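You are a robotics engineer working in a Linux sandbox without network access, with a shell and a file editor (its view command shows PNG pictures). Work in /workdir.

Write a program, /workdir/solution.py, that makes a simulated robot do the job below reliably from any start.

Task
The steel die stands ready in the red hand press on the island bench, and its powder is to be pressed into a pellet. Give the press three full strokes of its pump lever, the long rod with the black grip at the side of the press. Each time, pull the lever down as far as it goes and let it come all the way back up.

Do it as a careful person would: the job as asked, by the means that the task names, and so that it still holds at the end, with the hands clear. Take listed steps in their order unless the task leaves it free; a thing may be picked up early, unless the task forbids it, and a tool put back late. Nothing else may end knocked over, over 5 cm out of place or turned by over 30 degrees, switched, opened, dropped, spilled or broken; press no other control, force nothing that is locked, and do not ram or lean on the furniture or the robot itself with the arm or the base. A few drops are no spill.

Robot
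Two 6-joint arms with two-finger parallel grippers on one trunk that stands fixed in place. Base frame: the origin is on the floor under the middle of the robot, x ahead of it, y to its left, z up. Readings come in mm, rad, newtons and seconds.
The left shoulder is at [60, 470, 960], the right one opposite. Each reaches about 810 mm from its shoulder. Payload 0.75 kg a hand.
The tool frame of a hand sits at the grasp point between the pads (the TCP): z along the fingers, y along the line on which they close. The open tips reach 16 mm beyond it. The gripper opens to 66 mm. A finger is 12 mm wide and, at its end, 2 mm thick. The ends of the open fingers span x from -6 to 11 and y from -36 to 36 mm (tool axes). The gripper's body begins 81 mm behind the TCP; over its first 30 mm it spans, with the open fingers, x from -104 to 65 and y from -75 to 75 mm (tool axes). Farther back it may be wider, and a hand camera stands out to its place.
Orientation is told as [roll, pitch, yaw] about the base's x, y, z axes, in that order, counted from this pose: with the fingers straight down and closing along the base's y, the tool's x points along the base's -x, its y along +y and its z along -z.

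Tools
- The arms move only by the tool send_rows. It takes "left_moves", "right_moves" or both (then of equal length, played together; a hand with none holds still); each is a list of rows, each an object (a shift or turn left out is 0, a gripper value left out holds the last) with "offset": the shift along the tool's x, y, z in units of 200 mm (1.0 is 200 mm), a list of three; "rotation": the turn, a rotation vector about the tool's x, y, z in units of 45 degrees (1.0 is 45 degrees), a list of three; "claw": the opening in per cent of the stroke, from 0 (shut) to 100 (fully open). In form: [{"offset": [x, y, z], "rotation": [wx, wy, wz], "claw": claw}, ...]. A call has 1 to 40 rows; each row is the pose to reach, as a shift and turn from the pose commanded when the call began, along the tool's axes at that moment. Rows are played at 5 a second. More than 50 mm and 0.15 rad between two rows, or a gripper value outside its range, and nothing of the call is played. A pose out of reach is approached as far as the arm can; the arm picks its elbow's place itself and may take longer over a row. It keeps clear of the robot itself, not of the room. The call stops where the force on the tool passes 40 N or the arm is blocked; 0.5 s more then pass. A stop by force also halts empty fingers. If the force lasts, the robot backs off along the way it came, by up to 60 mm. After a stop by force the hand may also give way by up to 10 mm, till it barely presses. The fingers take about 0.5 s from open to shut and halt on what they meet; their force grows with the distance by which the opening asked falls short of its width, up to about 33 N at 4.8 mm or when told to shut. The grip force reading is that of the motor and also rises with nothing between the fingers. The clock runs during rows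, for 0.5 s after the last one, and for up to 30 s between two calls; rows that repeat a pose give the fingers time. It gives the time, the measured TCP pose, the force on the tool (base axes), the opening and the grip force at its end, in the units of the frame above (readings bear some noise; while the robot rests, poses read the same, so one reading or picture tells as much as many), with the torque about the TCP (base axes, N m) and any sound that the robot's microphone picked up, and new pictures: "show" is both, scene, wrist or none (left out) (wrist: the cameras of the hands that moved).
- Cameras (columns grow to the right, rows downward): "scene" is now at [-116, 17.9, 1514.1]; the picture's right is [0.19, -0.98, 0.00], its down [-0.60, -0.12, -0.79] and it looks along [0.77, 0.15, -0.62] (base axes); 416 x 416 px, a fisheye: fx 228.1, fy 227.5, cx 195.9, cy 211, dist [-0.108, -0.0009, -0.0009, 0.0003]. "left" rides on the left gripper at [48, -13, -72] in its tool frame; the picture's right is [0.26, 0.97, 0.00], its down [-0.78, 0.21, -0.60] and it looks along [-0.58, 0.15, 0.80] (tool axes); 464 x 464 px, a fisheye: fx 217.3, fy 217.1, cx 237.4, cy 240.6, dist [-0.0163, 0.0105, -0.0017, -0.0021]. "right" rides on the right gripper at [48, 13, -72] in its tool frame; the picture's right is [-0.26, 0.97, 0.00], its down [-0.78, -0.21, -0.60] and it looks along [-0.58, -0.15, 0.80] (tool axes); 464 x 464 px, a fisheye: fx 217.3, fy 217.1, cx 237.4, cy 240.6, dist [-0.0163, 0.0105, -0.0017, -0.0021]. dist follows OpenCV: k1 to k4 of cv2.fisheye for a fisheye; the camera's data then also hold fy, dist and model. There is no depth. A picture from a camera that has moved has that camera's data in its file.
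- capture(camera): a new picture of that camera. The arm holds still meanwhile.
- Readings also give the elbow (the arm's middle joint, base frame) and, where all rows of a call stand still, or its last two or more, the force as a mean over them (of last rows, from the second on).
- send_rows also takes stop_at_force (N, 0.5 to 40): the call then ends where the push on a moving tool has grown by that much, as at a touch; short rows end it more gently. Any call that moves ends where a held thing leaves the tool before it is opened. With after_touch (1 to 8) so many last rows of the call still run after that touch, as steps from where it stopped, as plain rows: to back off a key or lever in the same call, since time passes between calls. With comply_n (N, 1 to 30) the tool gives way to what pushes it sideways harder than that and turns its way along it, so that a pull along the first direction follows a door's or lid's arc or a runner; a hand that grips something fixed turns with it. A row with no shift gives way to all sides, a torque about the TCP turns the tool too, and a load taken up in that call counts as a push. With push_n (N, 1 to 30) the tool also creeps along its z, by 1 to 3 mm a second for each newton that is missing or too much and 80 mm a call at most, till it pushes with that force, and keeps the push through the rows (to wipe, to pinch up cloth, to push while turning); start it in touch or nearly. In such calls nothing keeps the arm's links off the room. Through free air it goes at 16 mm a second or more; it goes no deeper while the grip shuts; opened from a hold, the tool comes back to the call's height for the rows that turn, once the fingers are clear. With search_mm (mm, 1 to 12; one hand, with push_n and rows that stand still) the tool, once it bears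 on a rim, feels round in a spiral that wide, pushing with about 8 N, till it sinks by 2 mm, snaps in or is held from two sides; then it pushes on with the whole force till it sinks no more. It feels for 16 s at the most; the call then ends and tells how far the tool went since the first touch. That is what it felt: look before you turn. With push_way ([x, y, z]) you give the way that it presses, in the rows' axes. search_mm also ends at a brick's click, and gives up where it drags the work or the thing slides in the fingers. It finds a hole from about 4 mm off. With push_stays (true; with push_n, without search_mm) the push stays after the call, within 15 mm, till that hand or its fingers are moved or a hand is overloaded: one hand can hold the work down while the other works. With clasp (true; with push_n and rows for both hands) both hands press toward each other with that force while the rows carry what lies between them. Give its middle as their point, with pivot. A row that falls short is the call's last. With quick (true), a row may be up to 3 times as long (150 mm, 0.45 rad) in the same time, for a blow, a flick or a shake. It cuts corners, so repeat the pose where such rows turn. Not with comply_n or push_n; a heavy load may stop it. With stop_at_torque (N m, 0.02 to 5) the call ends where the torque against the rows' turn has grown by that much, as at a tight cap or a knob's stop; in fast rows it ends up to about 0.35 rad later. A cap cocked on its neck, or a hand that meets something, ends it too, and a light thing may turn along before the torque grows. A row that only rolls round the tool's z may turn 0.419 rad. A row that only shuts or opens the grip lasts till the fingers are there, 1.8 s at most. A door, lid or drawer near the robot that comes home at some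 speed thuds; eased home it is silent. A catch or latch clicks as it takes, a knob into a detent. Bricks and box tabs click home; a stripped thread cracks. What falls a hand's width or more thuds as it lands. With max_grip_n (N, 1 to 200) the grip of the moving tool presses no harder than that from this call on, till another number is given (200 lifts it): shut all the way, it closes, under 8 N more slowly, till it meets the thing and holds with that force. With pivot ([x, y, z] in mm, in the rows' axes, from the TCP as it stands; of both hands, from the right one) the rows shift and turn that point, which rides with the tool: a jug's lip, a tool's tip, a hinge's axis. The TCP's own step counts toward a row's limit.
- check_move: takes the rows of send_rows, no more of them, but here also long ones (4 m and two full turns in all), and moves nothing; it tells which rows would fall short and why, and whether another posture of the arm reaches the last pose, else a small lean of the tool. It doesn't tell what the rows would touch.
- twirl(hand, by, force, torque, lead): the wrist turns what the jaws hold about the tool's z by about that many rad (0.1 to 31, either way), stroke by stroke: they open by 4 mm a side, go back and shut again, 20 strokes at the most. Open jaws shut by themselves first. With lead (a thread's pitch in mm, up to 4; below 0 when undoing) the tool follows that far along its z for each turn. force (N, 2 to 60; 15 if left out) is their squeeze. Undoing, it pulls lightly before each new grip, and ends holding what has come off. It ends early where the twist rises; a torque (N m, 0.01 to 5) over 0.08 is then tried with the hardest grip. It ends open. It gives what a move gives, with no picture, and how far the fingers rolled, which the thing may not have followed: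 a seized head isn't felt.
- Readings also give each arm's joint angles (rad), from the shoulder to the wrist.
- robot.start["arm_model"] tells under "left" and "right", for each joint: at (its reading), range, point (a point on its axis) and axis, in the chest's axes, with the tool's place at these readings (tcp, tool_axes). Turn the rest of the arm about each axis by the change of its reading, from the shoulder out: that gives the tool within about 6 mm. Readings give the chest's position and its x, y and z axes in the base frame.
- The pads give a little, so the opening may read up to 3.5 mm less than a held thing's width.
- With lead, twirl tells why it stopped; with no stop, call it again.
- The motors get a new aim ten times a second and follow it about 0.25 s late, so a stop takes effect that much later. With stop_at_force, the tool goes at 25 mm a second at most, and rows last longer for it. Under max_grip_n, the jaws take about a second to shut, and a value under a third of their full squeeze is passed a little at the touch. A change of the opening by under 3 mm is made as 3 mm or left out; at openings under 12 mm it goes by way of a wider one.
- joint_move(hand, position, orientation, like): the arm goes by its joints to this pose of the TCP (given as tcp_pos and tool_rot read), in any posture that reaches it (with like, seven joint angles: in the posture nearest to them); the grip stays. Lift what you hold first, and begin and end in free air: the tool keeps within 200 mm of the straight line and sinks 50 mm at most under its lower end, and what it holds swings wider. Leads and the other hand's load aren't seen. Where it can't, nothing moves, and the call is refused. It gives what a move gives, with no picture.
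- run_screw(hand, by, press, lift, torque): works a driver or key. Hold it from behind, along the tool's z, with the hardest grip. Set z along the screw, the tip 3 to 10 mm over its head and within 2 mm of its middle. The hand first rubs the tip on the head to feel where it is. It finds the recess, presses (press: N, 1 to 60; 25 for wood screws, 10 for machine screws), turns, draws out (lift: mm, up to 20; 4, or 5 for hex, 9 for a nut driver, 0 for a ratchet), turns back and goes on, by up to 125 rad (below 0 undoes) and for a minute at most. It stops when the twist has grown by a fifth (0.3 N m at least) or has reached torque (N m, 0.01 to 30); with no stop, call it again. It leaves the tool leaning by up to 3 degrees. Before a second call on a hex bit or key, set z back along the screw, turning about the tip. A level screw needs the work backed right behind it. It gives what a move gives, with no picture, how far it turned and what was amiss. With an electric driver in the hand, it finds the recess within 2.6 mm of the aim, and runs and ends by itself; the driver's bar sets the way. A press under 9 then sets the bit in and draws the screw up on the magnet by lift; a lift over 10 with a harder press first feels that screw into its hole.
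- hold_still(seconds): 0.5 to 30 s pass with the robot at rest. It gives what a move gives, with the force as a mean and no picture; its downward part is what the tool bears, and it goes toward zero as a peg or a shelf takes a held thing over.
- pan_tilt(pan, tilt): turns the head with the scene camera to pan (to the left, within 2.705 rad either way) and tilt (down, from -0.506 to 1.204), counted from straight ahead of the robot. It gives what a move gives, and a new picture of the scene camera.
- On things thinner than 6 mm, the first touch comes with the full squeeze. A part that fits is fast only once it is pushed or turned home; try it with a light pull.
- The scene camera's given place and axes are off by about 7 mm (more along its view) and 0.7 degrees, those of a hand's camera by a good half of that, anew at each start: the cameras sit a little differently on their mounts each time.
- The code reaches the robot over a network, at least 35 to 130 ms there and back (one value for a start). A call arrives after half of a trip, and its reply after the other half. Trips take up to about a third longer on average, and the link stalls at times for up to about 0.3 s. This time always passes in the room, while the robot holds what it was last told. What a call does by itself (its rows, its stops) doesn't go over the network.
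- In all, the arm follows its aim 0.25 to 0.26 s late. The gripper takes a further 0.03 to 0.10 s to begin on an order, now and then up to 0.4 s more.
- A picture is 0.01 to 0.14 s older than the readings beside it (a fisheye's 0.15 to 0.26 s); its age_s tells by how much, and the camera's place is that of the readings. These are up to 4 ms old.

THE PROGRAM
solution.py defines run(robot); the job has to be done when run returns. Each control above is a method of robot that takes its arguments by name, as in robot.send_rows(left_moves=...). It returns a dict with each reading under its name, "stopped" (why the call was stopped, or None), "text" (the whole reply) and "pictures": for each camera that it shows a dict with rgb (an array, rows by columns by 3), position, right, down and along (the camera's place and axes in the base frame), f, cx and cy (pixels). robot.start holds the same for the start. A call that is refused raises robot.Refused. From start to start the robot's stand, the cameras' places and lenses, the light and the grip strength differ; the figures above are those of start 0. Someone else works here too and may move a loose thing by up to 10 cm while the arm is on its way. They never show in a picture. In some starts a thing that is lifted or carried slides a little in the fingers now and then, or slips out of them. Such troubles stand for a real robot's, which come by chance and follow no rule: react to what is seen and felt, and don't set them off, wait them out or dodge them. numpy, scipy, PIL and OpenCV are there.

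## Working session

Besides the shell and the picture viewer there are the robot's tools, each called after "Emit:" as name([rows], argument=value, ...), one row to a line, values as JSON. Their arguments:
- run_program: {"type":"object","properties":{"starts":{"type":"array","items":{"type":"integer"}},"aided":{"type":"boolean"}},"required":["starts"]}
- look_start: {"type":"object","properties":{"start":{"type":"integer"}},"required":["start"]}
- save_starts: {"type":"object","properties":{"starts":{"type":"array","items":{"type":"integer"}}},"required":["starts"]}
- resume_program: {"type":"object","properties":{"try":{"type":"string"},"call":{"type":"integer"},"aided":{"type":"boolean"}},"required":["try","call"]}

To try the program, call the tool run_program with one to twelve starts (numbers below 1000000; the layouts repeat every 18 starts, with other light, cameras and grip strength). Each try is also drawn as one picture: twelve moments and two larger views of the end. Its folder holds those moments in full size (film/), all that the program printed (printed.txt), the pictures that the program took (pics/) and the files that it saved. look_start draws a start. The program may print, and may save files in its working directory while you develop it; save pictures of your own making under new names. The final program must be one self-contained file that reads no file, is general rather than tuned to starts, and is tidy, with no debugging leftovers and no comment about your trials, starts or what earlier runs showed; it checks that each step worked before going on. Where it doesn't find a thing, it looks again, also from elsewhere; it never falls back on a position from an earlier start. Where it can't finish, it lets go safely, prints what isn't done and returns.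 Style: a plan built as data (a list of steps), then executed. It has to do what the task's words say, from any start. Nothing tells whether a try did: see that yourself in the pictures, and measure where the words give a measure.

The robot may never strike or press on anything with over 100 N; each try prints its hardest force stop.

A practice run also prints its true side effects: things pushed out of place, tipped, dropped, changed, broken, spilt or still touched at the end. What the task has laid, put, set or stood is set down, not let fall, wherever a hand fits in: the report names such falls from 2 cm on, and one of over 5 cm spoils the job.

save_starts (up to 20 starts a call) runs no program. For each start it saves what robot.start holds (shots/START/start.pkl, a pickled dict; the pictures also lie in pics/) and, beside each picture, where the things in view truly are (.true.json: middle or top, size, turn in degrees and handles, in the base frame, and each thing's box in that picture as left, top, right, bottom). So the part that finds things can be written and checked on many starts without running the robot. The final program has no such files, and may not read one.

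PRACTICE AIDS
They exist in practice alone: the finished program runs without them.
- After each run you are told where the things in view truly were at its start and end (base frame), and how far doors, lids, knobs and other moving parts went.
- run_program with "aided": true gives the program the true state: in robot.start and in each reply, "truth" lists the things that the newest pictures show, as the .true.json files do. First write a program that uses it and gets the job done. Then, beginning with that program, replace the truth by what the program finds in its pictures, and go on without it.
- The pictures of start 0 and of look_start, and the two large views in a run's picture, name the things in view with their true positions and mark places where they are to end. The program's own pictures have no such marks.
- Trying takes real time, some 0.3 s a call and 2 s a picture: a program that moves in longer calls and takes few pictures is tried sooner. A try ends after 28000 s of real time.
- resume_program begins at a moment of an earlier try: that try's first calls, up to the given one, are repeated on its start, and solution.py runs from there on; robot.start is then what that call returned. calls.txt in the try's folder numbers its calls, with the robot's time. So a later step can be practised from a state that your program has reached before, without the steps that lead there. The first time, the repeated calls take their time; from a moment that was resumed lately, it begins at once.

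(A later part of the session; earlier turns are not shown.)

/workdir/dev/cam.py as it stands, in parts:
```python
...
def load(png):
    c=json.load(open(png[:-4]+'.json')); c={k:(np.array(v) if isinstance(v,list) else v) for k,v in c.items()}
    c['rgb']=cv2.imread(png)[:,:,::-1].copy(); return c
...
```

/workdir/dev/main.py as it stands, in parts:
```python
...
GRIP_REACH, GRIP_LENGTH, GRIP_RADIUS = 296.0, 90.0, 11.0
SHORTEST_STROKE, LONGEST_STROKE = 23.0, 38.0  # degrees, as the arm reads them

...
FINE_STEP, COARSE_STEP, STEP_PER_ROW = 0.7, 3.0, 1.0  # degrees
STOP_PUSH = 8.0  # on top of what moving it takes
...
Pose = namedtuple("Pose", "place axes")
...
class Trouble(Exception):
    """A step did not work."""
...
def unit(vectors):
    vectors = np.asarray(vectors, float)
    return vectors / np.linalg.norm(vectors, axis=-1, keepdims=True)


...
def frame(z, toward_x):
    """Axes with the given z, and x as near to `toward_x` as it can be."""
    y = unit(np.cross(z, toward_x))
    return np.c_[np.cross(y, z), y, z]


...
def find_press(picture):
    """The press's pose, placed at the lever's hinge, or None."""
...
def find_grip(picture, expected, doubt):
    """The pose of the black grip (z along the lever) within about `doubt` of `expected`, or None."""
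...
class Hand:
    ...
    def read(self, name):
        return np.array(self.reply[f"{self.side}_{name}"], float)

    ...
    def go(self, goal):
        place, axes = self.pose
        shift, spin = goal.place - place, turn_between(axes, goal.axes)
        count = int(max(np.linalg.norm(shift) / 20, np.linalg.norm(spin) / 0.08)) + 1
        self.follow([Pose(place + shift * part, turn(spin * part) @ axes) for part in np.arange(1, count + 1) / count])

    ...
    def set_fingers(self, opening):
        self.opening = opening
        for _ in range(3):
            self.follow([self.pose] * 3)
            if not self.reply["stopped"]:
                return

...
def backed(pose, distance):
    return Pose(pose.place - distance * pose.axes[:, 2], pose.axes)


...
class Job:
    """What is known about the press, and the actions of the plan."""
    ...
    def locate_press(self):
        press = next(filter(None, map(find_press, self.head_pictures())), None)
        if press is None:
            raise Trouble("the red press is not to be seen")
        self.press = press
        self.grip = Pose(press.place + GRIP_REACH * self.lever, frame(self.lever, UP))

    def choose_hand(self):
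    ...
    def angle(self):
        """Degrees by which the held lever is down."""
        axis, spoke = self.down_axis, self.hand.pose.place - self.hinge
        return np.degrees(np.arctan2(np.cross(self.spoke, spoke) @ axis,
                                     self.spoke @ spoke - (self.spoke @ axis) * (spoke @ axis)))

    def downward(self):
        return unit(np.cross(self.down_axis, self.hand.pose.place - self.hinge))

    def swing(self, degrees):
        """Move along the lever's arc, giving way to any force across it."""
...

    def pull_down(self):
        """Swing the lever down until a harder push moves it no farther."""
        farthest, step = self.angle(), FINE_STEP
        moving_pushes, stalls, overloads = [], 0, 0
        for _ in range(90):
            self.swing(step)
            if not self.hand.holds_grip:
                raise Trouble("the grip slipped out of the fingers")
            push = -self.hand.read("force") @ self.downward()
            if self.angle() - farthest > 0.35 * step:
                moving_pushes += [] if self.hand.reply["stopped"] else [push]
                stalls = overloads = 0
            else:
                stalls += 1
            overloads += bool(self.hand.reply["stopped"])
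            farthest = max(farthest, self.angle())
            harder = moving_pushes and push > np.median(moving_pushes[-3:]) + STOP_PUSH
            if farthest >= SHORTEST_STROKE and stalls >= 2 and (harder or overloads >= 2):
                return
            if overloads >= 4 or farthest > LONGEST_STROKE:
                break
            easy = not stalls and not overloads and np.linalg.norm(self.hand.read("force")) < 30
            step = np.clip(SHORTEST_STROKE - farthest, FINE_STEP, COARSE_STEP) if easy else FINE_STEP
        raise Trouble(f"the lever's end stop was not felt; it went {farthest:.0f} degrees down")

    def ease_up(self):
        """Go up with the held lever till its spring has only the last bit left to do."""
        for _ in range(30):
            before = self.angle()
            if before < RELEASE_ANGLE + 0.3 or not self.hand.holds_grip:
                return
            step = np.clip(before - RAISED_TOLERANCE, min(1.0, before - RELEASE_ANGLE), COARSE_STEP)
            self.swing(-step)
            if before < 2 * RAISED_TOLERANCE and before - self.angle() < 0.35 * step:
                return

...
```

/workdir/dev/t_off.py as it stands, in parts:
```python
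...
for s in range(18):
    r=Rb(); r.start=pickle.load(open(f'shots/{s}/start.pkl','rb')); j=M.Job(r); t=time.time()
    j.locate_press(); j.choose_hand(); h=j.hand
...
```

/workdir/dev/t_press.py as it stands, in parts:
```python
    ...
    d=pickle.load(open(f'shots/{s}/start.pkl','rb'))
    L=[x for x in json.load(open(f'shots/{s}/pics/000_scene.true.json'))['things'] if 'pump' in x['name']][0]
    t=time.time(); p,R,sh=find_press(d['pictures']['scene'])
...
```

```bash
cd /workdir && python3 - <<'EOF'
s=open('dev/main.py').read()
old=s[s.index('    def pull_down(self):'):s.index('    def ease_up(self):')]
new='''    def pull_down(self):
        """Swing the lever down until a harder push moves it no farther."""
        farthest, step = self.angle(), FINE_STEP
        moving_pushes, stalls, overloads = [], 0, 0
        for _ in range(90):
            self.swing(step)
            if not self.hand.holds_grip:
                if farthest >= SHORTEST_STROKE and stalls:
                    return  # it was the end stop that tore the grip from the fingers
                raise Trouble("the grip slipped out of the fingers")
            push = -self.hand.read("force") @ self.downward()
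            overloaded = bool(self.hand.reply["stopped"])
            if self.angle() - farthest < 0.35 * step:
                stalls, overloads = stalls + 1, overloads + overloaded
            else:
                stalls, overloads = 0, int(overloaded)
                if not overloaded:
                    moving_pushes.append(push)
            farthest = max(farthest, self.angle())
            harder = moving_pushes and push > np.median(moving_pushes[-3:]) + STOP_PUSH
            if farthest >= SHORTEST_STROKE and stalls >= 2 and (harder or overloads >= 2):
                return
            if farthest > LONGEST_STROKE:
                return  # the lever lies on its stop and the fingers slide on the grip
            if overloads >= 4:
                break
            easy = not stalls and not overloads and np.linalg.norm(self.hand.read("force")) < 30
            step = np.clip(SHORTEST_STROKE - farthest, FINE_STEP, COARSE_STEP) if easy else FINE_STEP
        raise Trouble(f"the lever goes only {farthest:.0f} degrees down")

'''
s=s.replace(old,new).replace('SHORTEST_STROKE, LONGEST_STROKE = 23.0, 38.0','SHORTEST_STROKE, LONGEST_STROKE = 23.0, 35.0')
open('dev/main.py','w').write(s)
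EOF
cat dev/cam.py | head -30
cat > dev/t_fuzz.py <<'EOF'
import sys,pickle,json,glob,warnings; sys.path.insert(0,'dev')
import main as M, numpy as np
from cam import load
from multiprocessing import Pool
warnings.simplefilter('error')
def one(a):
    k,f=a; rng=np.random.default_rng(k); p=load(f); out=[]
    p={kk:(np.array(v) if isinstance(v,list) else v) for kk,v in p.items()}
    for i in range(4):
        d=rng.uniform(25,400); way=M.unit(rng.normal(size=3)+ (2 if i<3 else 0)*np.array(p['along']))
        ex=M.Pose(p['position']+d*way,M.frame(M.unit(M.RAISED_LEVER),M.UP))
        try:
            g=M.find_grip(p,ex,rng.choice([25,40,60,100]))
            if g: out.append(('found',f,g.place.round().tolist()))
        except Exception as e: out.append(('ERR',f,round(d),repr(e)[:100]))
    if k%6==0:
        try:
            r=M.find_press(p)
            if r: out.append(('press',f,r.place.round().tolist()))
        except Exception as e: out.append(('ERRP',f,repr(e)[:100]))
    return out
fs=sorted(glob.glob('runs/011_*/pics/*_left.png')+glob.glob('runs/011_*/pics/*_right.png'))
with Pool(8) as P: R=sum(P.map(one,list(enumerate(fs))),[])
print(len(fs),len(R))
for r in R: print(r)
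EOF
timeout 550 python3 dev/t_fuzz.py | cut -c1-200 | head -60
```

```text
import numpy as np, json, cv2
def load(png):
    c=json.load(open(png[:-4]+'.json')); c={k:(np.array(v) if isinstance(v,list) else v) for k,v in c.items()}
    c['rgb']=cv2.imread(png)[:,:,::-1].copy(); return c
def proj(c,X):
    X=np.atleast_2d(X)-c['position']; A=np.array([c['right'],c['down'],c['along']]); v=X@A.T
    r=np.hypot(v[:,0],v[:,1]); th=np.arctan2(r,v[:,2]); k=c['dist']
    d=th*(1+k[0]*th**2+k[1]*th**4+k[2]*th**6+k[3]*th**8)/np.maximum(r,1e-9)
    return np.c_[c['cx']+c['f']*d*v[:,0],c['cy']+c['fy']*d*v[:,1]]
def ray(c,px):
    px=np.atleast_2d(px).astype(float); x=(px[:,0]-c['cx'])/c['f']; y=(px[:,1]-c['cy'])/c['fy']; d=np.hypot(x,y); k=c['dist']; th=d.copy()
    for _ in range(20): th=d/(1+k[0]*th**2+k[1]*th**4+k[2]*th**6+k[3]*th**8)
    s=np.sin(th)/np.maximum(d,1e-9)
    return np.c_[x*s,y*s,np.cos(th)]@np.array([c['right'],c['down'],c['along']])
110 33
('found', 'runs/011_start101/pics/000_left.png', [548.0, 521.0, 893.0])
('found', 'runs/011_start101/pics/004_left.png', [562.0, 28.0, 1238.0])
('found', 'runs/011_start102/pics/000_left.png', [509.0, 534.0, 874.0])
('found', 'runs/011_start102/pics/004_left.png', [515.0, 34.0, 1244.0])
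('found', 'runs/011_start103/pics/008_left.png', [882.0, 107.0, 1422.0])
('found', 'runs/011_start103/pics/054_left.png', [583.0, 48.0, 1242.0])
('found', 'runs/011_start103/pics/054_left.png', [579.0, 49.0, 1245.0])
('found', 'runs/011_start104/pics/090_left.png', [517.0, 37.0, 1234.0])
('found', 'runs/011_start104/pics/090_left.png', [521.0, 38.0, 1229.0])
('found', 'runs/011_start105/pics/006_left.png', [543.0, 3.0, 1220.0])
('found', 'runs/011_start105/pics/011_left.png', [549.0, 1.0, 1226.0])
('found', 'runs/011_start105/pics/056_left.png', [542.0, 3.0, 1229.0])
('found', 'runs/011_start105/pics/146_left.png', [547.0, 2.0, 1227.0])
('found', 'runs/011_start106/pics/004_left.png', [521.0, 39.0, 1227.0])
('found', 'runs/011_start107/pics/008_left.png', [561.0, 23.0, 1233.0])
('found', 'runs/011_start107/pics/133_left.png', [562.0, 22.0, 1232.0])
('found', 'runs/011_start108/pics/004_left.png', [480.0, 100.0, 1240.0])
('found', 'runs/011_start108/pics/004_left.png', [483.0, 99.0, 1237.0])
('found', 'runs/011_start108/pics/051_left.png', [482.0, 93.0, 1233.0])
('found', 'runs/011_start109/pics/010_left.png', [519.0, 23.0, 1234.0])
('found', 'runs/011_start109/pics/052_left.png', [517.0, 25.0, 1234.0])
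('found', 'runs/011_start109/pics/052_left.png', [511.0, 26.0, 1239.0])
('found', 'runs/011_start109/pics/133_left.png', [515.0, 26.0, 1236.0])
('found', 'runs/011_start110/pics/004_left.png', [563.0, 42.0, 1241.0])
('found', 'runs/011_start110/pics/010_left.png', [565.0, 36.0, 1236.0])
('found', 'runs/011_start110/pics/010_left.png', [567.0, 35.0, 1234.0])
('found', 'runs/011_start110/pics/048_left.png', [566.0, 38.0, 1235.0])
('found', 'runs/011_start110/pics/125_left.png', [566.0, 38.0, 1235.0])
('found', 'runs/011_start111/pics/008_left.png', [451.0, 57.0, 1235.0])
('found', 'runs/011_start112/pics/008_left.png', [538.0, 31.0, 1223.0])
('found', 'runs/011_start112/pics/010_left.png', [537.0, 27.0, 1226.0])
('found', 'runs/011_start112/pics/010_left.png', [537.0, 27.0, 1226.0])
('found', 'runs/011_start112/pics/139_left.png', [535.0, 31.0, 1226.0])Exception ignored in: <_io.FileIO name='runs/011_start101/pics/000_left.json' mode='rb' closefd=True>
Traceback (most recent call last):
  File "/workdir/dev/cam.py", line 3, in load
    c=json.load(open(png[:-4]+'.json')); c={k:(np.array(v) if isinstance(v,list) else v) for k,v in c.items()}
ResourceWarning: unclosed file <_io.TextIOWrapper name='runs/011_start101/pics/000_left.json' mode='r' encoding='UTF-8'>
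Exception ignored in: <_io.FileIO name='runs/011_start101/pics/136_left.json' mode='rb' closefd=True>
Traceback (most recent call last):
  File "/workdir/dev/cam.py", line 3, in load
    c=json.load(open(png[:-4]+'.json')); c={k:(np.array(v) if isinstance(v,list) else v) for k,v in c.items()}
ResourceWarning: unclosed file <_io.TextIOWrapper name='runs/011_start101/pics/136_left.json' mode='r' encoding='UTF-8'>
Exception ignored in: <_io.FileIO name='runs/011_start101/pics/008_left.json' mode='rb' closefd=True>
Traceback (most recent call last):
  File "/workdir/dev/cam.py", line 3, in load
    c=json.load(open(png[:-4]+'.json')); c={k:(np.array(v) if isinstance(v,list) else v) for k,v in c.items()}
ResourceWarning: unclosed file <_io.TextIOWrapper name='runs/011_start101/pics/008_left.json' mode='r' encoding='UTF-8'>
Exception ignored in: <_io.FileIO name='runs/011_start102/pics/006_left.json' mode='rb' closefd=True>
Traceback (most recent call last):
  File "/workdir/dev/cam.py", line 3, in load
    c=json.load(open(png[:-4]+'.json')); c={k:(np.array(v) if isinstance(v,list) else v) for k,v in c.items()}
ResourceWarning: unclosed file <_io.TextIOWrapper name='runs/011_start102/pics/006_left.json' mode='r' encoding='UTF-8'>
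Exception ignored in: <_io.FileIO name='runs/011_start102/pics/091_left.json' mode='rb' closefd=True>
Traceback (most recent call last):
  File "/workdir/dev/cam.py", line 3, in load
    c=json.load(open(png[:-4]+'.json')); c={k:(np.array(v) if isinstance(v,list) else v) for k,v in c.items()}
ResourceWarning: unclosed file <_io.TextIOWrapper name='runs/011_start102/pics/091_left.json' mode='r' encoding='UTF-8'>
Exception ignored in: <_io.FileIO name='runs/011_start103/pics/052_left.json' mode='rb' closefd=True>
Traceback (most recent call last):
  File "/workdir/dev/cam.py", line 3, in load
    c=json.load(open(png[:-4]+'.json')); c={k:(np.array(v) if isinstance(v,list) else v) for k,v in c.items()}
ResourceWarning: unclosed file <_io.TextIOWrapper name='runs/011_start103/pics/052_left.json' mode='r' encoding='UTF-8'>
Exception ignored in: <_io.FileIO name='runs/011_start103/pics/004_left.json' mode='rb' closefd=True>
Traceback (most recent call last):
  File "/workdir/dev/cam.py", line 3, in load
    c=json.load(open(png[:-4]+'.json')); c={k:(np.array(v) if isinstance(v,list) else v) for k,v in c.items()}
ResourceWarning: unclosed file <_io.TextIOWrapper name='runs/011_start103/pics/004_left.json' mode='r' encoding='UTF-8'>
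Exception ignored in: <_io.FileIO name='runs/011_start103/pics/138_left.json' mode='rb' closefd=True>
Traceback (most recent call last):
  File "/workdir/dev/cam.py", line 3, in load
    c=json.load(open(png[:-4]+'.json')); c={k:(np.array(v) if isinstance(v,list) else v) for k,v in c.items()}
ResourceWarning: unclosed file <_io.TextIOWrapper name='runs/011_start103/pics/138_left.json' mode='r' encoding='UTF-8'>
Exception ignored in: <_io.FileIO name='runs/011_start104/pics/000_left.json' mode='rb' closefd=True>
Traceback (most recent call last):
  File "/workdir/dev/cam.py", line 3, in load
    c=json.load(open(png[:-4]+'.json')); c={k:(np.array(v) if isinstance(v,list) else v) for k,v in c.items()}
ResourceWarning: unclosed file <_io.TextIOWrapper name='runs/011_start104/pics/000_left.json' mode='r' encoding='UTF-8'>
Exception ignored in: <_io.FileIO name='runs/011_start101/pics/010_left.json' mode='rb' closefd=True>
Traceback (most recent call last):
  File "/workdir/dev/cam.py", line 3, in load
    c=json.load(open(png[:-4]+'.json')); c={k:(np.array(v) if isinstance(v,list) else v) for k,v in c.items()}
ResourceWarning: unclosed file <_io.TextIOWrapper name='runs/011_start101/pics/010_left.json' mode='r' encoding='UTF-8'>
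Exception ignored in: <_io.FileIO name='runs/011_start102/pics/000_left.json' mode='rb' closefd=True>
Traceback (most recent call last):
  File "/workdir/dev/cam.py", line 3, in load
    c=json.load(open(png[:-4]+'.json')); c={k:(np.array(v) if isinstance(v,list) else v) for k,v in c.items()}
ResourceWarning: unclosed file <_io.TextIOWrapper name='runs/011_start102/pics/000_left.json' mode='r' encoding='UTF-8'>
Exception ignored in: <_io.FileIO name='runs/011_start101/pics/000_right.json' mode='rb' closefd=True>
Traceback (most recent call last):
  File "/workdir/dev/cam.py", line 3, in load
    c=json.load(open(png[:-4]+'.json')); c={k:(np.array(v) if isinstance(v,list) else v) for k,v in c.items()}
ResourceWarning: unclosed file <_io.TextIOWrapper name='runs/011_start101/pics/000_right.json' mode='r' encoding='UTF-8'>
Exception ignored in: <_io.FileIO name='runs/011_start103/pics/054_left.json' mode='rb' closefd=True>
Traceback (most recent call last):
  File "/workdir/dev/cam.py", line 3, in load
    c=json.load(open(png[:-4]+'.json')); c={k:(np.array(v) if isinstance(v,list) else v) for k,v in c.items()}
ResourceWarning: unclosed file <_io.TextIOWrapper name='runs/011_start103/pics/054_left.json' mode='r' encoding='UTF-8'>
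Exception ignored in: <_io.FileIO name='runs/011_start102/pics/008_left.json' mode='rb' closefd=True>
Traceback (most recent call last):
  File "/workdir/dev/cam.py", line 3, in load
    c=json.load(open(png[:-4]+'.json')); c={k:(np.array(v) if isinstance(v,list) else v) for k,v in c.items()}
ResourceWarning: unclosed file <_io.TextIOWrapper name='runs/011_start102/pics/008_left.json' mode='r' encoding='UTF-8'>
Exception ignored in: <_io.FileIO name='runs/011_start101/pics/051_left.json' mode='rb' closefd=True>
Traceback (most recent call last):
  File "/workdir/dev/cam.py", line 3, in load
    c=json.load(open(png[:-4]+'.json')); c={k:(np.array(v) if isinstance(v,list) else v) for k,v in c.items()}
ResourceWarning: unclosed file <_io.TextIOWrapper name='runs/011_start101/pics/051_left.json' mode='r' encoding='UTF-8'>
Exception ignored in: <_io.FileIO name='runs/011_start102/pics/000_right.json' mode='rb' closefd=True>
Traceback (most recent call last):
  File "/workdir/dev/cam.py", line 3, in load
    c=json.load(open(png[:-4]+'.json')); c={k:(np.array(v) if isinstance(v,list) else v) for k,v in c.items()}
ResourceWarning: unclosed file <_io.TextIOWrapper name='runs/011_start102/pics/000_right.json' mode='r' encoding='UTF-8'>
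Exception ignored in: <_io.FileIO name='runs/011_start102/pics/010_left.json' mode='rb' closefd=True>
Traceback (most recent call last):
  File "/workdir/dev/cam.py", line 3, in load
    c=json.load(open(png[:-4]+'.json')); c={k:(np.array(v) if isinstance(v,list) else v) for k,v in c.items()}
ResourceWarning: unclosed file <_io.TextIOWrapper name='runs/011_start102/pics/010_left.json' mode='r' encoding='UTF-8'>
Exception ignored in: <_io.FileIO name='runs/011_start102/pics/051_left.json' mode='rb' closefd=True>
Traceback (most recent call last):
  File "/workdir/dev/cam.py", line 3, in load
    c=json.load(open(png[:-4]+'.json')); c={k:(np.array(v) if isinstance(v,list) else v) for k,v in c.items()}
ResourceWarning: unclosed file <_io.TextIOWrapper name='runs/011_start102/pics/051_left.json' mode='r' encoding='UTF-8'>
Exception ignored in: <_io.FileIO name='runs/011_start102/pics/004_left.json' mode='rb' closefd=True>
Traceback (most recent call last):
  File "/workdir/dev/cam.py", line 3, in load
    c=json.load(open(png[:-4]+'.json')); c={k:(np.array(v) if isinstance(v,list) else v) for k,v in c.items()}
ResourceWarning: unclosed file <_io.TextIOWrapper name='runs/011_start102/pics/004_left.json' mode='r' encoding='UTF-8'>
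Exception ignored in: <_io.FileIO name='runs/011_start102/pics/132_left.json' mode='rb' closefd=True>
Traceback (most recent call last):
  File "/workdir/dev/cam.py", line 3, in load
    c=json.load(open(png[:-4]+'.json')); c={k:(np.array(v) if isinstance(v,list) else v) for k,v in c.items()}
ResourceWarning: unclosed file <_io.TextIOWrapper name='runs/011_start102/pics/132_left.json' mode='r' encoding='UTF-8'>
Exception ignored in: <_io.FileIO name='runs/011_start103/pics/095_left.json' mode='rb' closefd=True>
Traceback (most recent call last):
  File "/workdir/dev/cam.py", line 3, in load
    c=json.load(open(png[:-4]+'.json')); c={k:(np.array(v) if isinstance(v,list) else v) for k,v in c.items()}
ResourceWarning: unclosed file <_io.TextIOWrapper name='runs/011_start103/pics/095_left.json' mode='r' encoding='UTF-8'>
Exception ignored in: <_io.FileIO name='runs/011_start104/pics/006_left.json' mode='rb' closefd=True>
Traceback (most recent call last):
  File "/workdir/dev/cam.py", line 3, in load
    c=json.load(open(png[:-4]+'.json')); c={k:(np.array(v) if isinstance(v,list) else v) for k,v in c.items()}
ResourceWarning: unclosed file <_io.TextIOWrapper name='runs/011_start104/pics/006_left.json' mode='r' encoding='UTF-8'>
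Exception ignored in: <_io.FileIO name='runs/011_start101/pics/094_left.json' mode='rb' closefd=True>
Traceback (most recent call last):
  File "/workdir/dev/cam.py", line 3, in load
    c=json.load(open(png[:-4]+'.json')); c={k:(np.array(v) if isinstance(v,list) else v) for k,v in c.items()}
ResourceWarning: unclosed file <_io.TextIOWrapper name='runs/011_start101/pics/094_left.json' mode='r' encoding='UTF-8'>
Exception ignored in: <_io.FileIO name='runs/011_start104/pics/090_left.json' mode='rb' closefd=True>
Traceback (most recent call last):
  File "/workdir/dev/cam.py", line 3, in load
    c=json.load(open(png[:-4]+'.json')); c={k:(np.array(v) if isinstance(v,list) else v) for k,v in c.items()}
ResourceWarning: unclosed file <_io.TextIOWrapper name='runs/011_start104/pics/090_left.json' mode='r' encoding='UTF-8'>
Exception ignored in: <_io.FileIO name='runs/011_start103/pics/097_left.json' mode='rb' closefd=True>
Traceback (most recent call last):
  File "/workdir/dev/cam.py", line 3, in load
    c=json.load(open(png[:-4]+'.json')); c={k:(np.array(v) if isinstance(v,list) else v) for k,v in c.items()}
ResourceWarning: unclosed file <_io.TextIOWrapper name='runs/011_start103/pics/097_left.json' mode='r' encoding='UTF-8'>
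Exception ignored in: <_io.FileIO name='runs/011_start104/pics/008_left.json' mode='rb' closefd=True>
Traceback (most recent call last):
  File "/workdir/dev/cam.py", line 3, in load
    c=json.load(open(png[:-4]+'.json')); c={k:(np.array(v) if isinstance(v,list) else v) for k,v in c.items()}
ResourceWarning: unclosed file <_io.TextIOWrapper name='runs/011_start104/pics/008_left.json' mode='r' encoding='UTF-8'>
Exception ignored in: <_io.FileIO name='runs/011_start103/pics/000_left.json' mode='rb' closefd=True>
Traceback (most recent call last):
  File "/workdir/dev/cam.py", line 3, in load
    c=json.load(open(png[:-4]+'.json')); c={k:(np.array(v) if isinstance(v,list) else v) for k,v in c.items()}
ResourceWarning: unclosed file <_io.TextIOWrapper name='runs/011_start103/pics/000_left.json' mode='r' encoding='UTF-8'>
Exception ignored in: <_io.FileIO name='runs/011_start105/pics/004_left.json' mode='rb' closefd=True>
Traceback (most recent call last):
  File "/workdir/dev/cam.py", line 3, in load
    c=json.load(open(png[:-4]+'.json')); c={k:(np.array(v) if isinstance(v,list) else v) for k,v in c.items()}
ResourceWarning: unclosed file <_io.TextIOWrapper name='runs/011_start105/pics/004_left.json' mode='r' encoding='UTF-8'>
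Exception ignored in: <_io.FileIO name='runs/011_start105/pics/056_left.json' mode='rb' closefd=True>
Traceback (most recent call last):
  File "/workdir/dev/cam.py", line 3, in load
    c=json.load(open(png[:-4]+'.json')); c={k:(np.array(v) if isinstance(v,list) else v) for k,v in c.items()}
ResourceWarning: unclosed file <_io.TextIOWrapper name='runs/011_start105/pics/056_left.json' mode='r' encoding='UTF-8'>
Exception ignored in: <_io.FileIO name='runs/011_start105/pics/006_left.json' mode='rb' closefd=True>
Traceback (most recent call last):
  File "/workdir/dev/cam.py", line 3, in load
    c=json.load(open(png[:-4]+'.json')); c={k:(np.array(v) if isinstance(v,list) else v) for k,v in c.items()}
ResourceWarning: unclosed file <_io.TextIOWrapper name='runs/011_start105/pics/006_left.json' mode='r' encoding='UTF-8'>
Exception ignored in: <_io.FileIO name='runs/011_start105/pics/101_left.json' mode='rb' closefd=True>
Traceback (most recent call last):
  File "/workdir/dev/cam.py", line 3, in load
    c=json.load(open(png[:-4]+'.json')); c={k:(np.array(v) if isinstance(v,list) else v) for k,v in c.items()}
ResourceWarning: unclosed file <_io.TextIOWrapper name='runs/011_start105/pics/101_left.json' mode='r' encoding='UTF-8'>
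Exception ignored in: <_io.FileIO name='runs/011_start103/pics/000_right.json' mode='rb' closefd=True>
Traceback (most recent call last):
  File "/workdir/dev/cam.py", line 3, in load
    c=json.load(open(png[:-4]+'.json')); c={k:(np.array(v) if isinstance(v,list) else v) for k,v in c.items()}
ResourceWarning: unclosed file <_io.TextIOWrapper name='runs/011_start103/pics/000_right.json' mode='r' encoding='UTF-8'>
Exception ignored in: <_io.FileIO name='runs/011_start105/pics/008_left.json' mode='rb' closefd=True>
< truncated lines 162-390 >
...uns/011_start110/pics/006_left.json' mode='r' encoding='UTF-8'>
Exception ignored in: <_io.FileIO name='runs/011_start109/pics/133_left.json' mode='rb' closefd=True>
Traceback (most recent call last):
  File "/workdir/dev/cam.py", line 3, in load
    c=json.load(open(png[:-4]+'.json')); c={k:(np.array(v) if isinstance(v,list) else v) for k,v in c.items()}
ResourceWarning: unclosed file <_io.TextIOWrapper name='runs/011_start109/pics/133_left.json' mode='r' encoding='UTF-8'>
Exception ignored in: <_io.FileIO name='runs/011_start109/pics/000_left.json' mode='rb' closefd=True>
Traceback (most recent call last):
  File "/workdir/dev/cam.py", line 3, in load
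    c=json.load(open(png[:-4]+'.json')); c={k:(np.array(v) if isinstance(v,list) else v) for k,v in c.items()}
ResourceWarning: unclosed file <_io.TextIOWrapper name='runs/011_start109/pics/000_left.json' mode='r' encoding='UTF-8'>
Exception ignored in: <_io.FileIO name='runs/011_start110/pics/008_left.json' mode='rb' closefd=True>
Traceback (most recent call last):
  File "/workdir/dev/cam.py", line 3, in load
    c=json.load(open(png[:-4]+'.json')); c={k:(np.array(v) if isinstance(v,list) else v) for k,v in c.items()}
ResourceWarning: unclosed file <_io.TextIOWrapper name='runs/011_start110/pics/008_left.json' mode='r' encoding='UTF-8'>
Exception ignored in: <_io.FileIO name='runs/011_start108/pics/010_left.json' mode='rb' closefd=True>
Traceback (most recent call last):
  File "/workdir/dev/cam.py", line 3, in load
    c=json.load(open(png[:-4]+'.json')); c={k:(np.array(v) if isinstance(v,list) else v) for k,v in c.items()}
ResourceWarning: unclosed file <_io.TextIOWrapper name='runs/011_start108/pics/010_left.json' mode='r' encoding='UTF-8'>
Exception ignored in: <_io.FileIO name='runs/011_start110/pics/048_left.json' mode='rb' closefd=True>
Traceback (most recent call last):
  File "/workdir/dev/cam.py", line 3, in load
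    c=json.load(open(png[:-4]+'.json')); c={k:(np.array(v) if isinstance(v,list) else v) for k,v in c.items()}
ResourceWarning: unclosed file <_io.TextIOWrapper name='runs/011_start110/pics/048_left.json' mode='r' encoding='UTF-8'>
Exception ignored in: <_io.FileIO name='runs/011_start109/pics/000_right.json' mode='rb' closefd=True>
Traceback (most recent call last):
  File "/workdir/dev/cam.py", line 3, in load
    c=json.load(open(png[:-4]+'.json')); c={k:(np.array(v) if isinstance(v,list) else v) for k,v in c.items()}
ResourceWarning: unclosed file <_io.TextIOWrapper name='runs/011_start109/pics/000_right.json' mode='r' encoding='UTF-8'>
Exception ignored in: <_io.FileIO name='runs/011_start109/pics/008_left.json' mode='rb' closefd=True>
Traceback (most recent call last):
  File "/workdir/dev/cam.py", line 3, in load
    c=json.load(open(png[:-4]+'.json')); c={k:(np.array(v) if isinstance(v,list) else v) for k,v in c.items()}
ResourceWarning: unclosed file <_io.TextIOWrapper name='runs/011_start109/pics/008_left.json' mode='r' encoding='UTF-8'>
Exception ignored in: <_io.FileIO name='runs/011_start111/pics/000_left.json' mode='rb' closefd=True>
Traceback (most recent call last):
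  File "/workdir/dev/cam.py", line 3, in load
    c=json.load(open(png[:-4]+'.json')); c={k:(np.array(v) if isinstance(v,list) else v) for k,v in c.items()}
ResourceWarning: unclosed file <_io.TextIOWrapper name='runs/011_start111/pics/000_left.json' mode='r' encoding='UTF-8'>
Exception ignored in: <_io.FileIO name='runs/011_start110/pics/086_left.json' mode='rb' closefd=True>
Traceback (most recent call last):
  File "/workdir/dev/cam.py", line 3, in load
    c=json.load(open(png[:-4]+'.json')); c={k:(np.array(v) if isinstance(v,list) else v) for k,v in c.items()}
ResourceWarning: unclosed file <_io.TextIOWrapper name='runs/011_start110/pics/086_left.json' mode='r' encoding='UTF-8'>
Exception ignored in: <_io.FileIO name='runs/011_start109/pics/010_left.json' mode='rb' closefd=True>
Traceback (most recent call last):
  File "/workdir/dev/cam.py", line 3, in load
    c=json.load(open(png[:-4]+'.json')); c={k:(np.array(v) if isinstance(v,list) else v) for k,v in c.items()}
ResourceWarning: unclosed file <_io.TextIOWrapper name='runs/011_start109/pics/010_left.json' mode='r' encoding='UTF-8'>
Exception ignored in: <_io.FileIO name='runs/011_start110/pics/000_left.json' mode='rb' closefd=True>
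Traceback (most recent call last):
  File "/workdir/dev/cam.py", line 3, in load
    c=json.load(open(png[:-4]+'.json')); c={k:(np.array(v) if isinstance(v,list) else v) for k,v in c.items()}
ResourceWarning: unclosed file <_io.TextIOWrapper name='runs/011_start110/pics/000_left.json' mode='r' encoding='UTF-8'>
Exception ignored in: <_io.FileIO name='runs/011_start111/pics/008_left.json' mode='rb' closefd=True>
Traceback (most recent call last):
  File "/workdir/dev/cam.py", line 3, in load
    c=json.load(open(png[:-4]+'.json')); c={k:(np.array(v) if isinstance(v,list) else v) for k,v in c.items()}
ResourceWarning: unclosed file <_io.TextIOWrapper name='runs/011_start111/pics/008_left.json' mode='r' encoding='UTF-8'>
Exception ignored in: <_io.FileIO name='runs/011_start111/pics/143_left.json' mode='rb' closefd=True>
Traceback (most recent call last):
  File "/workdir/dev/cam.py", line 3, in load
    c=json.load(open(png[:-4]+'.json')); c={k:(np.array(v) if isinstance(v,list) else v) for k,v in c.items()}
ResourceWarning: unclosed file <_io.TextIOWrapper name='runs/011_start111/pics/143_left.json' mode='r' encoding='UTF-8'>
Exception ignored in: <_io.FileIO name='runs/011_start108/pics/051_left.json' mode='rb' closefd=True>
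Traceback (most recent call last):
  File "/workdir/dev/cam.py", line 3, in load
    c=json.load(open(png[:-4]+'.json')); c={k:(np.array(v) if isinstance(v,list) else v) for k,v in c.items()}
ResourceWarning: unclosed file <_io.TextIOWrapper name='runs/011_start108/pics/051_left.json' mode='r' encoding='UTF-8'>
Exception ignored in: <_io.FileIO name='runs/011_start111/pics/010_left.json' mode='rb' closefd=True>
Traceback (most recent call last):
  File "/workdir/dev/cam.py", line 3, in load
    c=json.load(open(png[:-4]+'.json')); c={k:(np.array(v) if isinstance(v,list) else v) for k,v in c.items()}
ResourceWarning: unclosed file <_io.TextIOWrapper name='runs/011_start111/pics/010_left.json' mode='r' encoding='UTF-8'>
Exception ignored in: <_io.FileIO name='runs/011_start111/pics/000_right.json' mode='rb' closefd=True>
Traceback (most recent call last):
  File "/workdir/dev/cam.py", line 3, in load
    c=json.load(open(png[:-4]+'.json')); c={k:(np.array(v) if isinstance(v,list) else v) for k,v in c.items()}
ResourceWarning: unclosed file <_io.TextIOWrapper name='runs/011_start111/pics/000_right.json' mode='r' encoding='UTF-8'>
Exception ignored in: <_io.FileIO name='runs/011_start112/pics/000_left.json' mode='rb' closefd=True>
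Traceback (most recent call last):
  File "/workdir/dev/cam.py", line 3, in load
    c=json.load(open(png[:-4]+'.json')); c={k:(np.array(v) if isinstance(v,list) else v) for k,v in c.items()}
ResourceWarning: unclosed file <_io.TextIOWrapper name='runs/011_start112/pics/000_left.json' mode='r' encoding='UTF-8'>
Exception ignored in: <_io.FileIO name='runs/011_start108/pics/000_right.json' mode='rb' closefd=True>
Traceback (most recent call last):
  File "/workdir/dev/cam.py", line 3, in load
    c=json.load(open(png[:-4]+'.json')); c={k:(np.array(v) if isinstance(v,list) else v) for k,v in c.items()}
ResourceWarning: unclosed file <_io.TextIOWrapper name='runs/011_start108/pics/000_right.json' mode='r' encoding='UTF-8'>
Exception ignored in: <_io.FileIO name='runs/011_start112/pics/000_right.json' mode='rb' closefd=True>
Traceback (most recent call last):
  File "/workdir/dev/cam.py", line 3, in load
    c=json.load(open(png[:-4]+'.json')); c={k:(np.array(v) if isinstance(v,list) else v) for k,v in c.items()}
ResourceWarning: unclosed file <_io.TextIOWrapper name='runs/011_start112/pics/000_right.json' mode='r' encoding='UTF-8'>
Exception ignored in: <_io.FileIO name='runs/011_start112/pics/004_left.json' mode='rb' closefd=True>
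Traceback (most recent call last):
  File "/workdir/dev/cam.py", line 3, in load
    c=json.load(open(png[:-4]+'.json')); c={k:(np.array(v) if isinstance(v,list) else v) for k,v in c.items()}
ResourceWarning: unclosed file <_io.TextIOWrapper name='runs/011_start112/pics/004_left.json' mode='r' encoding='UTF-8'>
Exception ignored in: <_io.FileIO name='runs/011_start112/pics/006_left.json' mode='rb' closefd=True>
Traceback (most recent call last):
  File "/workdir/dev/cam.py", line 3, in load
    c=json.load(open(png[:-4]+'.json')); c={k:(np.array(v) if isinstance(v,list) else v) for k,v in c.items()}
ResourceWarning: unclosed file <_io.TextIOWrapper name='runs/011_start112/pics/006_left.json' mode='r' encoding='UTF-8'>
Exception ignored in: <_io.FileIO name='runs/011_start111/pics/055_left.json' mode='rb' closefd=True>
Traceback (most recent call last):
  File "/workdir/dev/cam.py", line 3, in load
    c=json.load(open(png[:-4]+'.json')); c={k:(np.array(v) if isinstance(v,list) else v) for k,v in c.items()}
ResourceWarning: unclosed file <_io.TextIOWrapper name='runs/011_start111/pics/055_left.json' mode='r' encoding='UTF-8'>
Exception ignored in: <_io.FileIO name='runs/011_start108/pics/004_left.json' mode='rb' closefd=True>
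Traceback (most recent call last):
  File "/workdir/dev/cam.py", line 3, in load
    c=json.load(open(png[:-4]+'.json')); c={k:(np.array(v) if isinstance(v,list) else v) for k,v in c.items()}
ResourceWarning: unclosed file <_io.TextIOWrapper name='runs/011_start108/pics/004_left.json' mode='r' encoding='UTF-8'>
Exception ignored in: <_io.FileIO name='runs/011_start111/pics/099_left.json' mode='rb' closefd=True>
Traceback (most recent call last):
  File "/workdir/dev/cam.py", line 3, in load
    c=json.load(open(png[:-4]+'.json')); c={k:(np.array(v) if isinstance(v,list) else v) for k,v in c.items()}
ResourceWarning: unclosed file <_io.TextIOWrapper name='runs/011_start111/pics/099_left.json' mode='r' encoding='UTF-8'>
Exception ignored in: <_io.FileIO name='runs/011_start112/pics/096_left.json' mode='rb' closefd=True>
Traceback (most recent call last):
  File "/workdir/dev/cam.py", line 3, in load
    c=json.load(open(png[:-4]+'.json')); c={k:(np.array(v) if isinstance(v,list) else v) for k,v in c.items()}
ResourceWarning: unclosed file <_io.TextIOWrapper name='runs/011_start112/pics/096_left.json' mode='r' encoding='UTF-8'>
Exception ignored in: <_io.FileIO name='runs/011_start111/pics/004_left.json' mode='rb' closefd=True>
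Traceback (most recent call last):
  File "/workdir/dev/cam.py", line 3, in load
    c=json.load(open(png[:-4]+'.json')); c={k:(np.array(v) if isinstance(v,list) else v) for k,v in c.items()}
ResourceWarning: unclosed file <_io.TextIOWrapper name='runs/011_start111/pics/004_left.json' mode='r' encoding='UTF-8'>
Exception ignored in: <_io.FileIO name='runs/011_start112/pics/139_left.json' mode='rb' closefd=True>
Traceback (most recent call last):
  File "/workdir/dev/cam.py", line 3, in load
    c=json.load(open(png[:-4]+'.json')); c={k:(np.array(v) if isinstance(v,list) else v) for k,v in c.items()}
ResourceWarning: unclosed file <_io.TextIOWrapper name='runs/011_start112/pics/139_left.json' mode='r' encoding='UTF-8'>
Exception ignored in: <_io.FileIO name='runs/011_start110/pics/125_left.json' mode='rb' closefd=True>
Traceback (most recent call last):
  File "/workdir/dev/cam.py", line 3, in load
    c=json.load(open(png[:-4]+'.json')); c={k:(np.array(v) if isinstance(v,list) else v) for k,v in c.items()}
ResourceWarning: unclosed file <_io.TextIOWrapper name='runs/011_start110/pics/125_left.json' mode='r' encoding='UTF-8'>
Exception ignored in: <_io.FileIO name='runs/011_start111/pics/006_left.json' mode='rb' closefd=True>
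Traceback (most recent call last):
  File "/workdir/dev/cam.py", line 3, in load
    c=json.load(open(png[:-4]+'.json')); c={k:(np.array(v) if isinstance(v,list) else v) for k,v in c.items()}
ResourceWarning: unclosed file <_io.TextIOWrapper name='runs/011_start111/pics/006_left.json' mode='r' encoding='UTF-8'>
Exception ignored in: <_io.FileIO name='runs/011_start112/pics/008_left.json' mode='rb' closefd=True>
Traceback (most recent call last):
  File "/workdir/dev/cam.py", line 3, in load
    c=json.load(open(png[:-4]+'.json')); c={k:(np.array(v) if isinstance(v,list) else v) for k,v in c.items()}
ResourceWarning: unclosed file <_io.TextIOWrapper name='runs/011_start112/pics/008_left.json' mode='r' encoding='UTF-8'>
Exception ignored in: <_io.FileIO name='runs/011_start112/pics/010_left.json' mode='rb' closefd=True>
Traceback (most recent call last):
  File "/workdir/dev/cam.py", line 3, in load
    c=json.load(open(png[:-4]+'.json')); c={k:(np.array(v) if isinstance(v,list) else v) for k,v in c.items()}
ResourceWarning: unclosed file <_io.TextIOWrapper name='runs/011_start112/pics/010_left.json' mode='r' encoding='UTF-8'>
Exception ignored in: <_io.FileIO name='runs/011_start112/pics/055_left.json' mode='rb' closefd=True>
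Traceback (most recent call last):
  File "/workdir/dev/cam.py", line 3, in load
    c=json.load(open(png[:-4]+'.json')); c={k:(np.array(v) if isinstance(v,list) else v) for k,v in c.items()}
ResourceWarning: unclosed file <_io.TextIOWrapper name='runs/011_start112/pics/055_left.json' mode='r' encoding='UTF-8'>
```

Emit:
save_starts(starts=[200,201,202,203,204,205,206,207,208,209,210,211,212,213,214,215,216,217,218,219])

```text
shots/200: start.pkl, pics/000_scene.true.json, pics/000_right.true.json, pics/000_left.true.json
shots/201: start.pkl, pics/000_scene.true.json, pics/000_right.true.json, pics/000_left.true.json
shots/202: start.pkl, pics/000_scene.true.json, pics/000_right.true.json, pics/000_left.true.json
shots/203: start.pkl, pics/000_scene.true.json, pics/000_right.true.json, pics/000_left.true.json
shots/204: start.pkl, pics/000_scene.true.json, pics/000_right.true.json, pics/000_left.true.json
shots/205: start.pkl, pics/000_scene.true.json, pics/000_right.true.json, pics/000_left.true.json
shots/206: start.pkl, pics/000_scene.true.json, pics/000_right.true.json, pics/000_left.true.json
shots/207: start.pkl, pics/000_scene.true.json, pics/000_right.true.json, pics/000_left.true.json
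shots/208: start.pkl, pics/000_scene.true.json, pics/000_right.true.json, pics/000_left.true.json
shots/209: start.pkl, pics/000_scene.true.json, pics/000_right.true.json, pics/000_left.true.json
shots/210: start.pkl, pics/000_scene.true.json, pics/000_right.true.json, pics/000_left.true.json
shots/211: start.pkl, pics/000_scene.true.json, pics/000_right.true.json, pics/000_left.true.json
shots/212: start.pkl, pics/000_scene.true.json, pics/000_right.true.json, pics/000_left.true.json
shots/213: start.pkl, pics/000_scene.true.json, pics/000_right.true.json, pics/000_left.true.json
shots/214: start.pkl, pics/000_scene.true.json, pics/000_right.true.json, pics/000_left.true.json
shots/215: start.pkl, pics/000_scene.true.json, pics/000_right.true.json, pics/000_left.true.json
shots/216: start.pkl, pics/000_scene.true.json, pics/000_right.true.json, pics/000_left.true.json
shots/217: start.pkl, pics/000_scene.true.json, pics/000_right.true.json, pics/000_left.true.json
shots/218: start.pkl, pics/000_scene.true.json, pics/000_right.true.json, pics/000_left.true.json
shots/219: start.pkl, pics/000_scene.true.json, pics/000_right.true.json, pics/000_left.true.json
```

```bash
cd /workdir && cat > dev/t_press2.py <<'EOF'
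import sys,pickle,json,glob; sys.path.insert(0,'dev')
import main as M, numpy as np
class Rb: pass
fs=M.fit_shape; sh=[]
def f(*a):
    r=fs(*a); sh.append(round(r.share,2)); return r
M.fit_shape=f
for s in map(int,sys.argv[1:]):
    sh.clear(); r=Rb(); r.start=pickle.load(open(f'shots/{s}/start.pkl','rb')); j=M.Job(r)
    T=json.load(open(f'shots/{s}/pics/000_scene.true.json')); T=T if isinstance(T,list) else T.get('things',T)
    t=[x for x in T if 'pump' in x['name']][0]; mid=np.array(t['middle']); piv=mid+[156,0,-147]
    try:
        j.locate_press(); j.choose_hand(); print(s,'err',(j.press.place-piv).round().tolist(),sh,j.hand.side,j.way.round(2).tolist(),r.start['head pan, tilt'])
    except Exception as e: print(s,'FAIL',sh,repr(e)[:80])
EOF
python3 dev/t_press2.py $(seq 200 219) 2>&1 | tail -22
```

```text
Traceback (most recent call last):
  File "/workdir/dev/t_press2.py", line 11, in <module>
    t=[x for x in T if 'pump' in x['name']][0]; mid=np.array(t['middle']); piv=mid+[156,0,-147]
                                                             ~^^^^^^^^^^
KeyError: 'middle'
```

```bash
cd /workdir && python3 -c "
import json;T=json.load(open('shots/200/pics/000_scene.true.json'));T=T if isinstance(T,list) else T['things'];print([x for x in T if 'pump' in x['name']][0])" 2>&1 | cut -c1-500
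```

```text
{'name': 'pellet press pump handle', 'centre': [619.0, 20.0, 1182.0], 'handles': [[565.0, 20.0, 1233.0]], 'moves': 'turns', 'axis': [0.0, -1.0, 0.0], 'pivot': [775.0, 20.0, 1035.0], 'now': -0.0, 'shut_open': [0.0, 30.0], 'box': [156, 107, 169, 140]}
```

```bash
cd /workdir && sed -i "s/mid=np.array(t\['middle'\]); piv=mid+\[156,0,-147\]/piv=np.array(t['pivot'])/" dev/t_press2.py && python3 dev/t_press2.py $(seq 200 219) 2>&1 | tail -22
```

```text
200 err [0.0, -3.0, -7.0] [0.83, 0.35] left [0.53, -0.84, 0.05] [-0.119, 0.813]
201 err [-4.0, -1.0, 2.0] [0.81, 0.35] left [0.53, -0.84, 0.05] [0.218, 0.394]
202 err [-8.0, 16.0, 5.0] [0.81, 0.24] left [0.53, -0.84, 0.05] [0.374, 0.565]
203 err [-4.0, -4.0, 7.0] [0.87, 0.24] left [0.53, -0.84, 0.05] [0.15, 0.222]
204 err [-2.0, -1.0, 7.0] [0.83, 0.27] left [0.53, -0.85, 0.05] [0.195, 0.483]
205 err [7.0, 2.0, 4.0] [0.86, 0.24] left [0.53, -0.85, 0.05] [0.162, 0.59]
206 err [-5.0, -2.0, -2.0] [0.82, 0.3] left [0.53, -0.85, 0.05] [0.321, 0.346]
207 err [11.0, 14.0, -1.0] [0.82, 0.34] left [0.53, -0.85, 0.05] [0.227, 0.513]
208 err [-27.0, -3.0, 15.0] [0.84, 0.27] left [0.53, -0.85, 0.05] [0.396, 0.806]
209 err [-20.0, -4.0, -8.0] [0.8, 0.26] left [0.52, -0.86, 0.05] [0.236, 0.363]
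210 err [3.0, 9.0, 2.0] [0.86, 0.26] left [0.52, -0.85, 0.05] [-0.033, 0.859]
211 err [7.0, 12.0, 7.0] [0.83, 0.29] left [0.53, -0.85, 0.05] [0.042, 0.419]
212 err [7.0, 23.0, 0.0] [0.84, 0.29] left [0.54, -0.84, 0.05] [0.328, 0.686]
213 err [2.0, 7.0, -8.0] [0.86, 0.27] left [0.54, -0.84, 0.05] [0.035, 0.672]
214 err [8.0, -14.0, -14.0] [0.82, 0.3] left [0.52, -0.85, 0.05] [-0.127, 0.867]
215 err [-8.0, -10.0, 3.0] [0.81, 0.26] left [0.53, -0.85, 0.05] [0.281, 0.26]
216 err [-3.0, 19.0, 7.0] [0.8, 0.36] left [0.54, -0.84, 0.05] [0.356, 0.307]
217 err [-5.0, 9.0, 11.0] [0.83, 0.32] left [0.53, -0.84, 0.05] [-0.405, 0.827]
218 err [-15.0, 11.0, 5.0] [0.84, 0.32] left [0.53, -0.85, 0.05] [-0.34, 0.766]
219 err [15.0, 2.0, -0.0] [0.84, 0.23] left [0.53, -0.85, 0.05] [0.162, 0.433]
```

```bash
cd /workdir && cat > dev/faults.py <<'EOF'


# ======== development fault injection ========
_run2=run
def run(robot):
    global STOP_PUSH,find_press
    pan=round(robot.start['head pan, tilt'][0],3)
    sw=Job.swing; st={'n':0}
    def slip(self):
        h=self.hand; h.opening=45; h.go(backed(h.pose,40)); h.set_fingers(0); print('Injected slip')
    if pan==-0.119:
        def s2(self,d):
            sw(self,d)
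            if st['n']==0 and d>0 and self.angle()>12: st['n']=1; slip(self)
            elif st['n']==1 and d<0 and self.angle()<18: st['n']=2; slip(self)
        Job.swing=s2
    if pan==0.218:
        fp=find_press
        def f2(p):
            r=fp(p); st['n']+=1
            return Pose(r.place+[20,150,110],r.axes) if st['n']==1 else r
        find_press=f2
    if pan==0.374:
        ch=Job.choose_hand
        def c2(self):
            self.hands=self.hands[::-1]; ch(self); print('Hand',self.hand.side,self.way)
        Job.choose_hand=c2
    if pan==0.15:
        STOP_PUSH=100; robot.start['pictures']['scene']['rgb']=np.zeros_like(robot.start['pictures']['scene']['rgb'])
    if pan==0.195:
        def s3(self,d):
            sw(self,d)
            if d>0 and self.angle()>8: raise Trouble('injected jam')
        Job.swing=s3
    _run2(robot)
EOF
cat dev/main.py dev/spy.py dev/faults.py > solution.py
```

```text
(no output)
```

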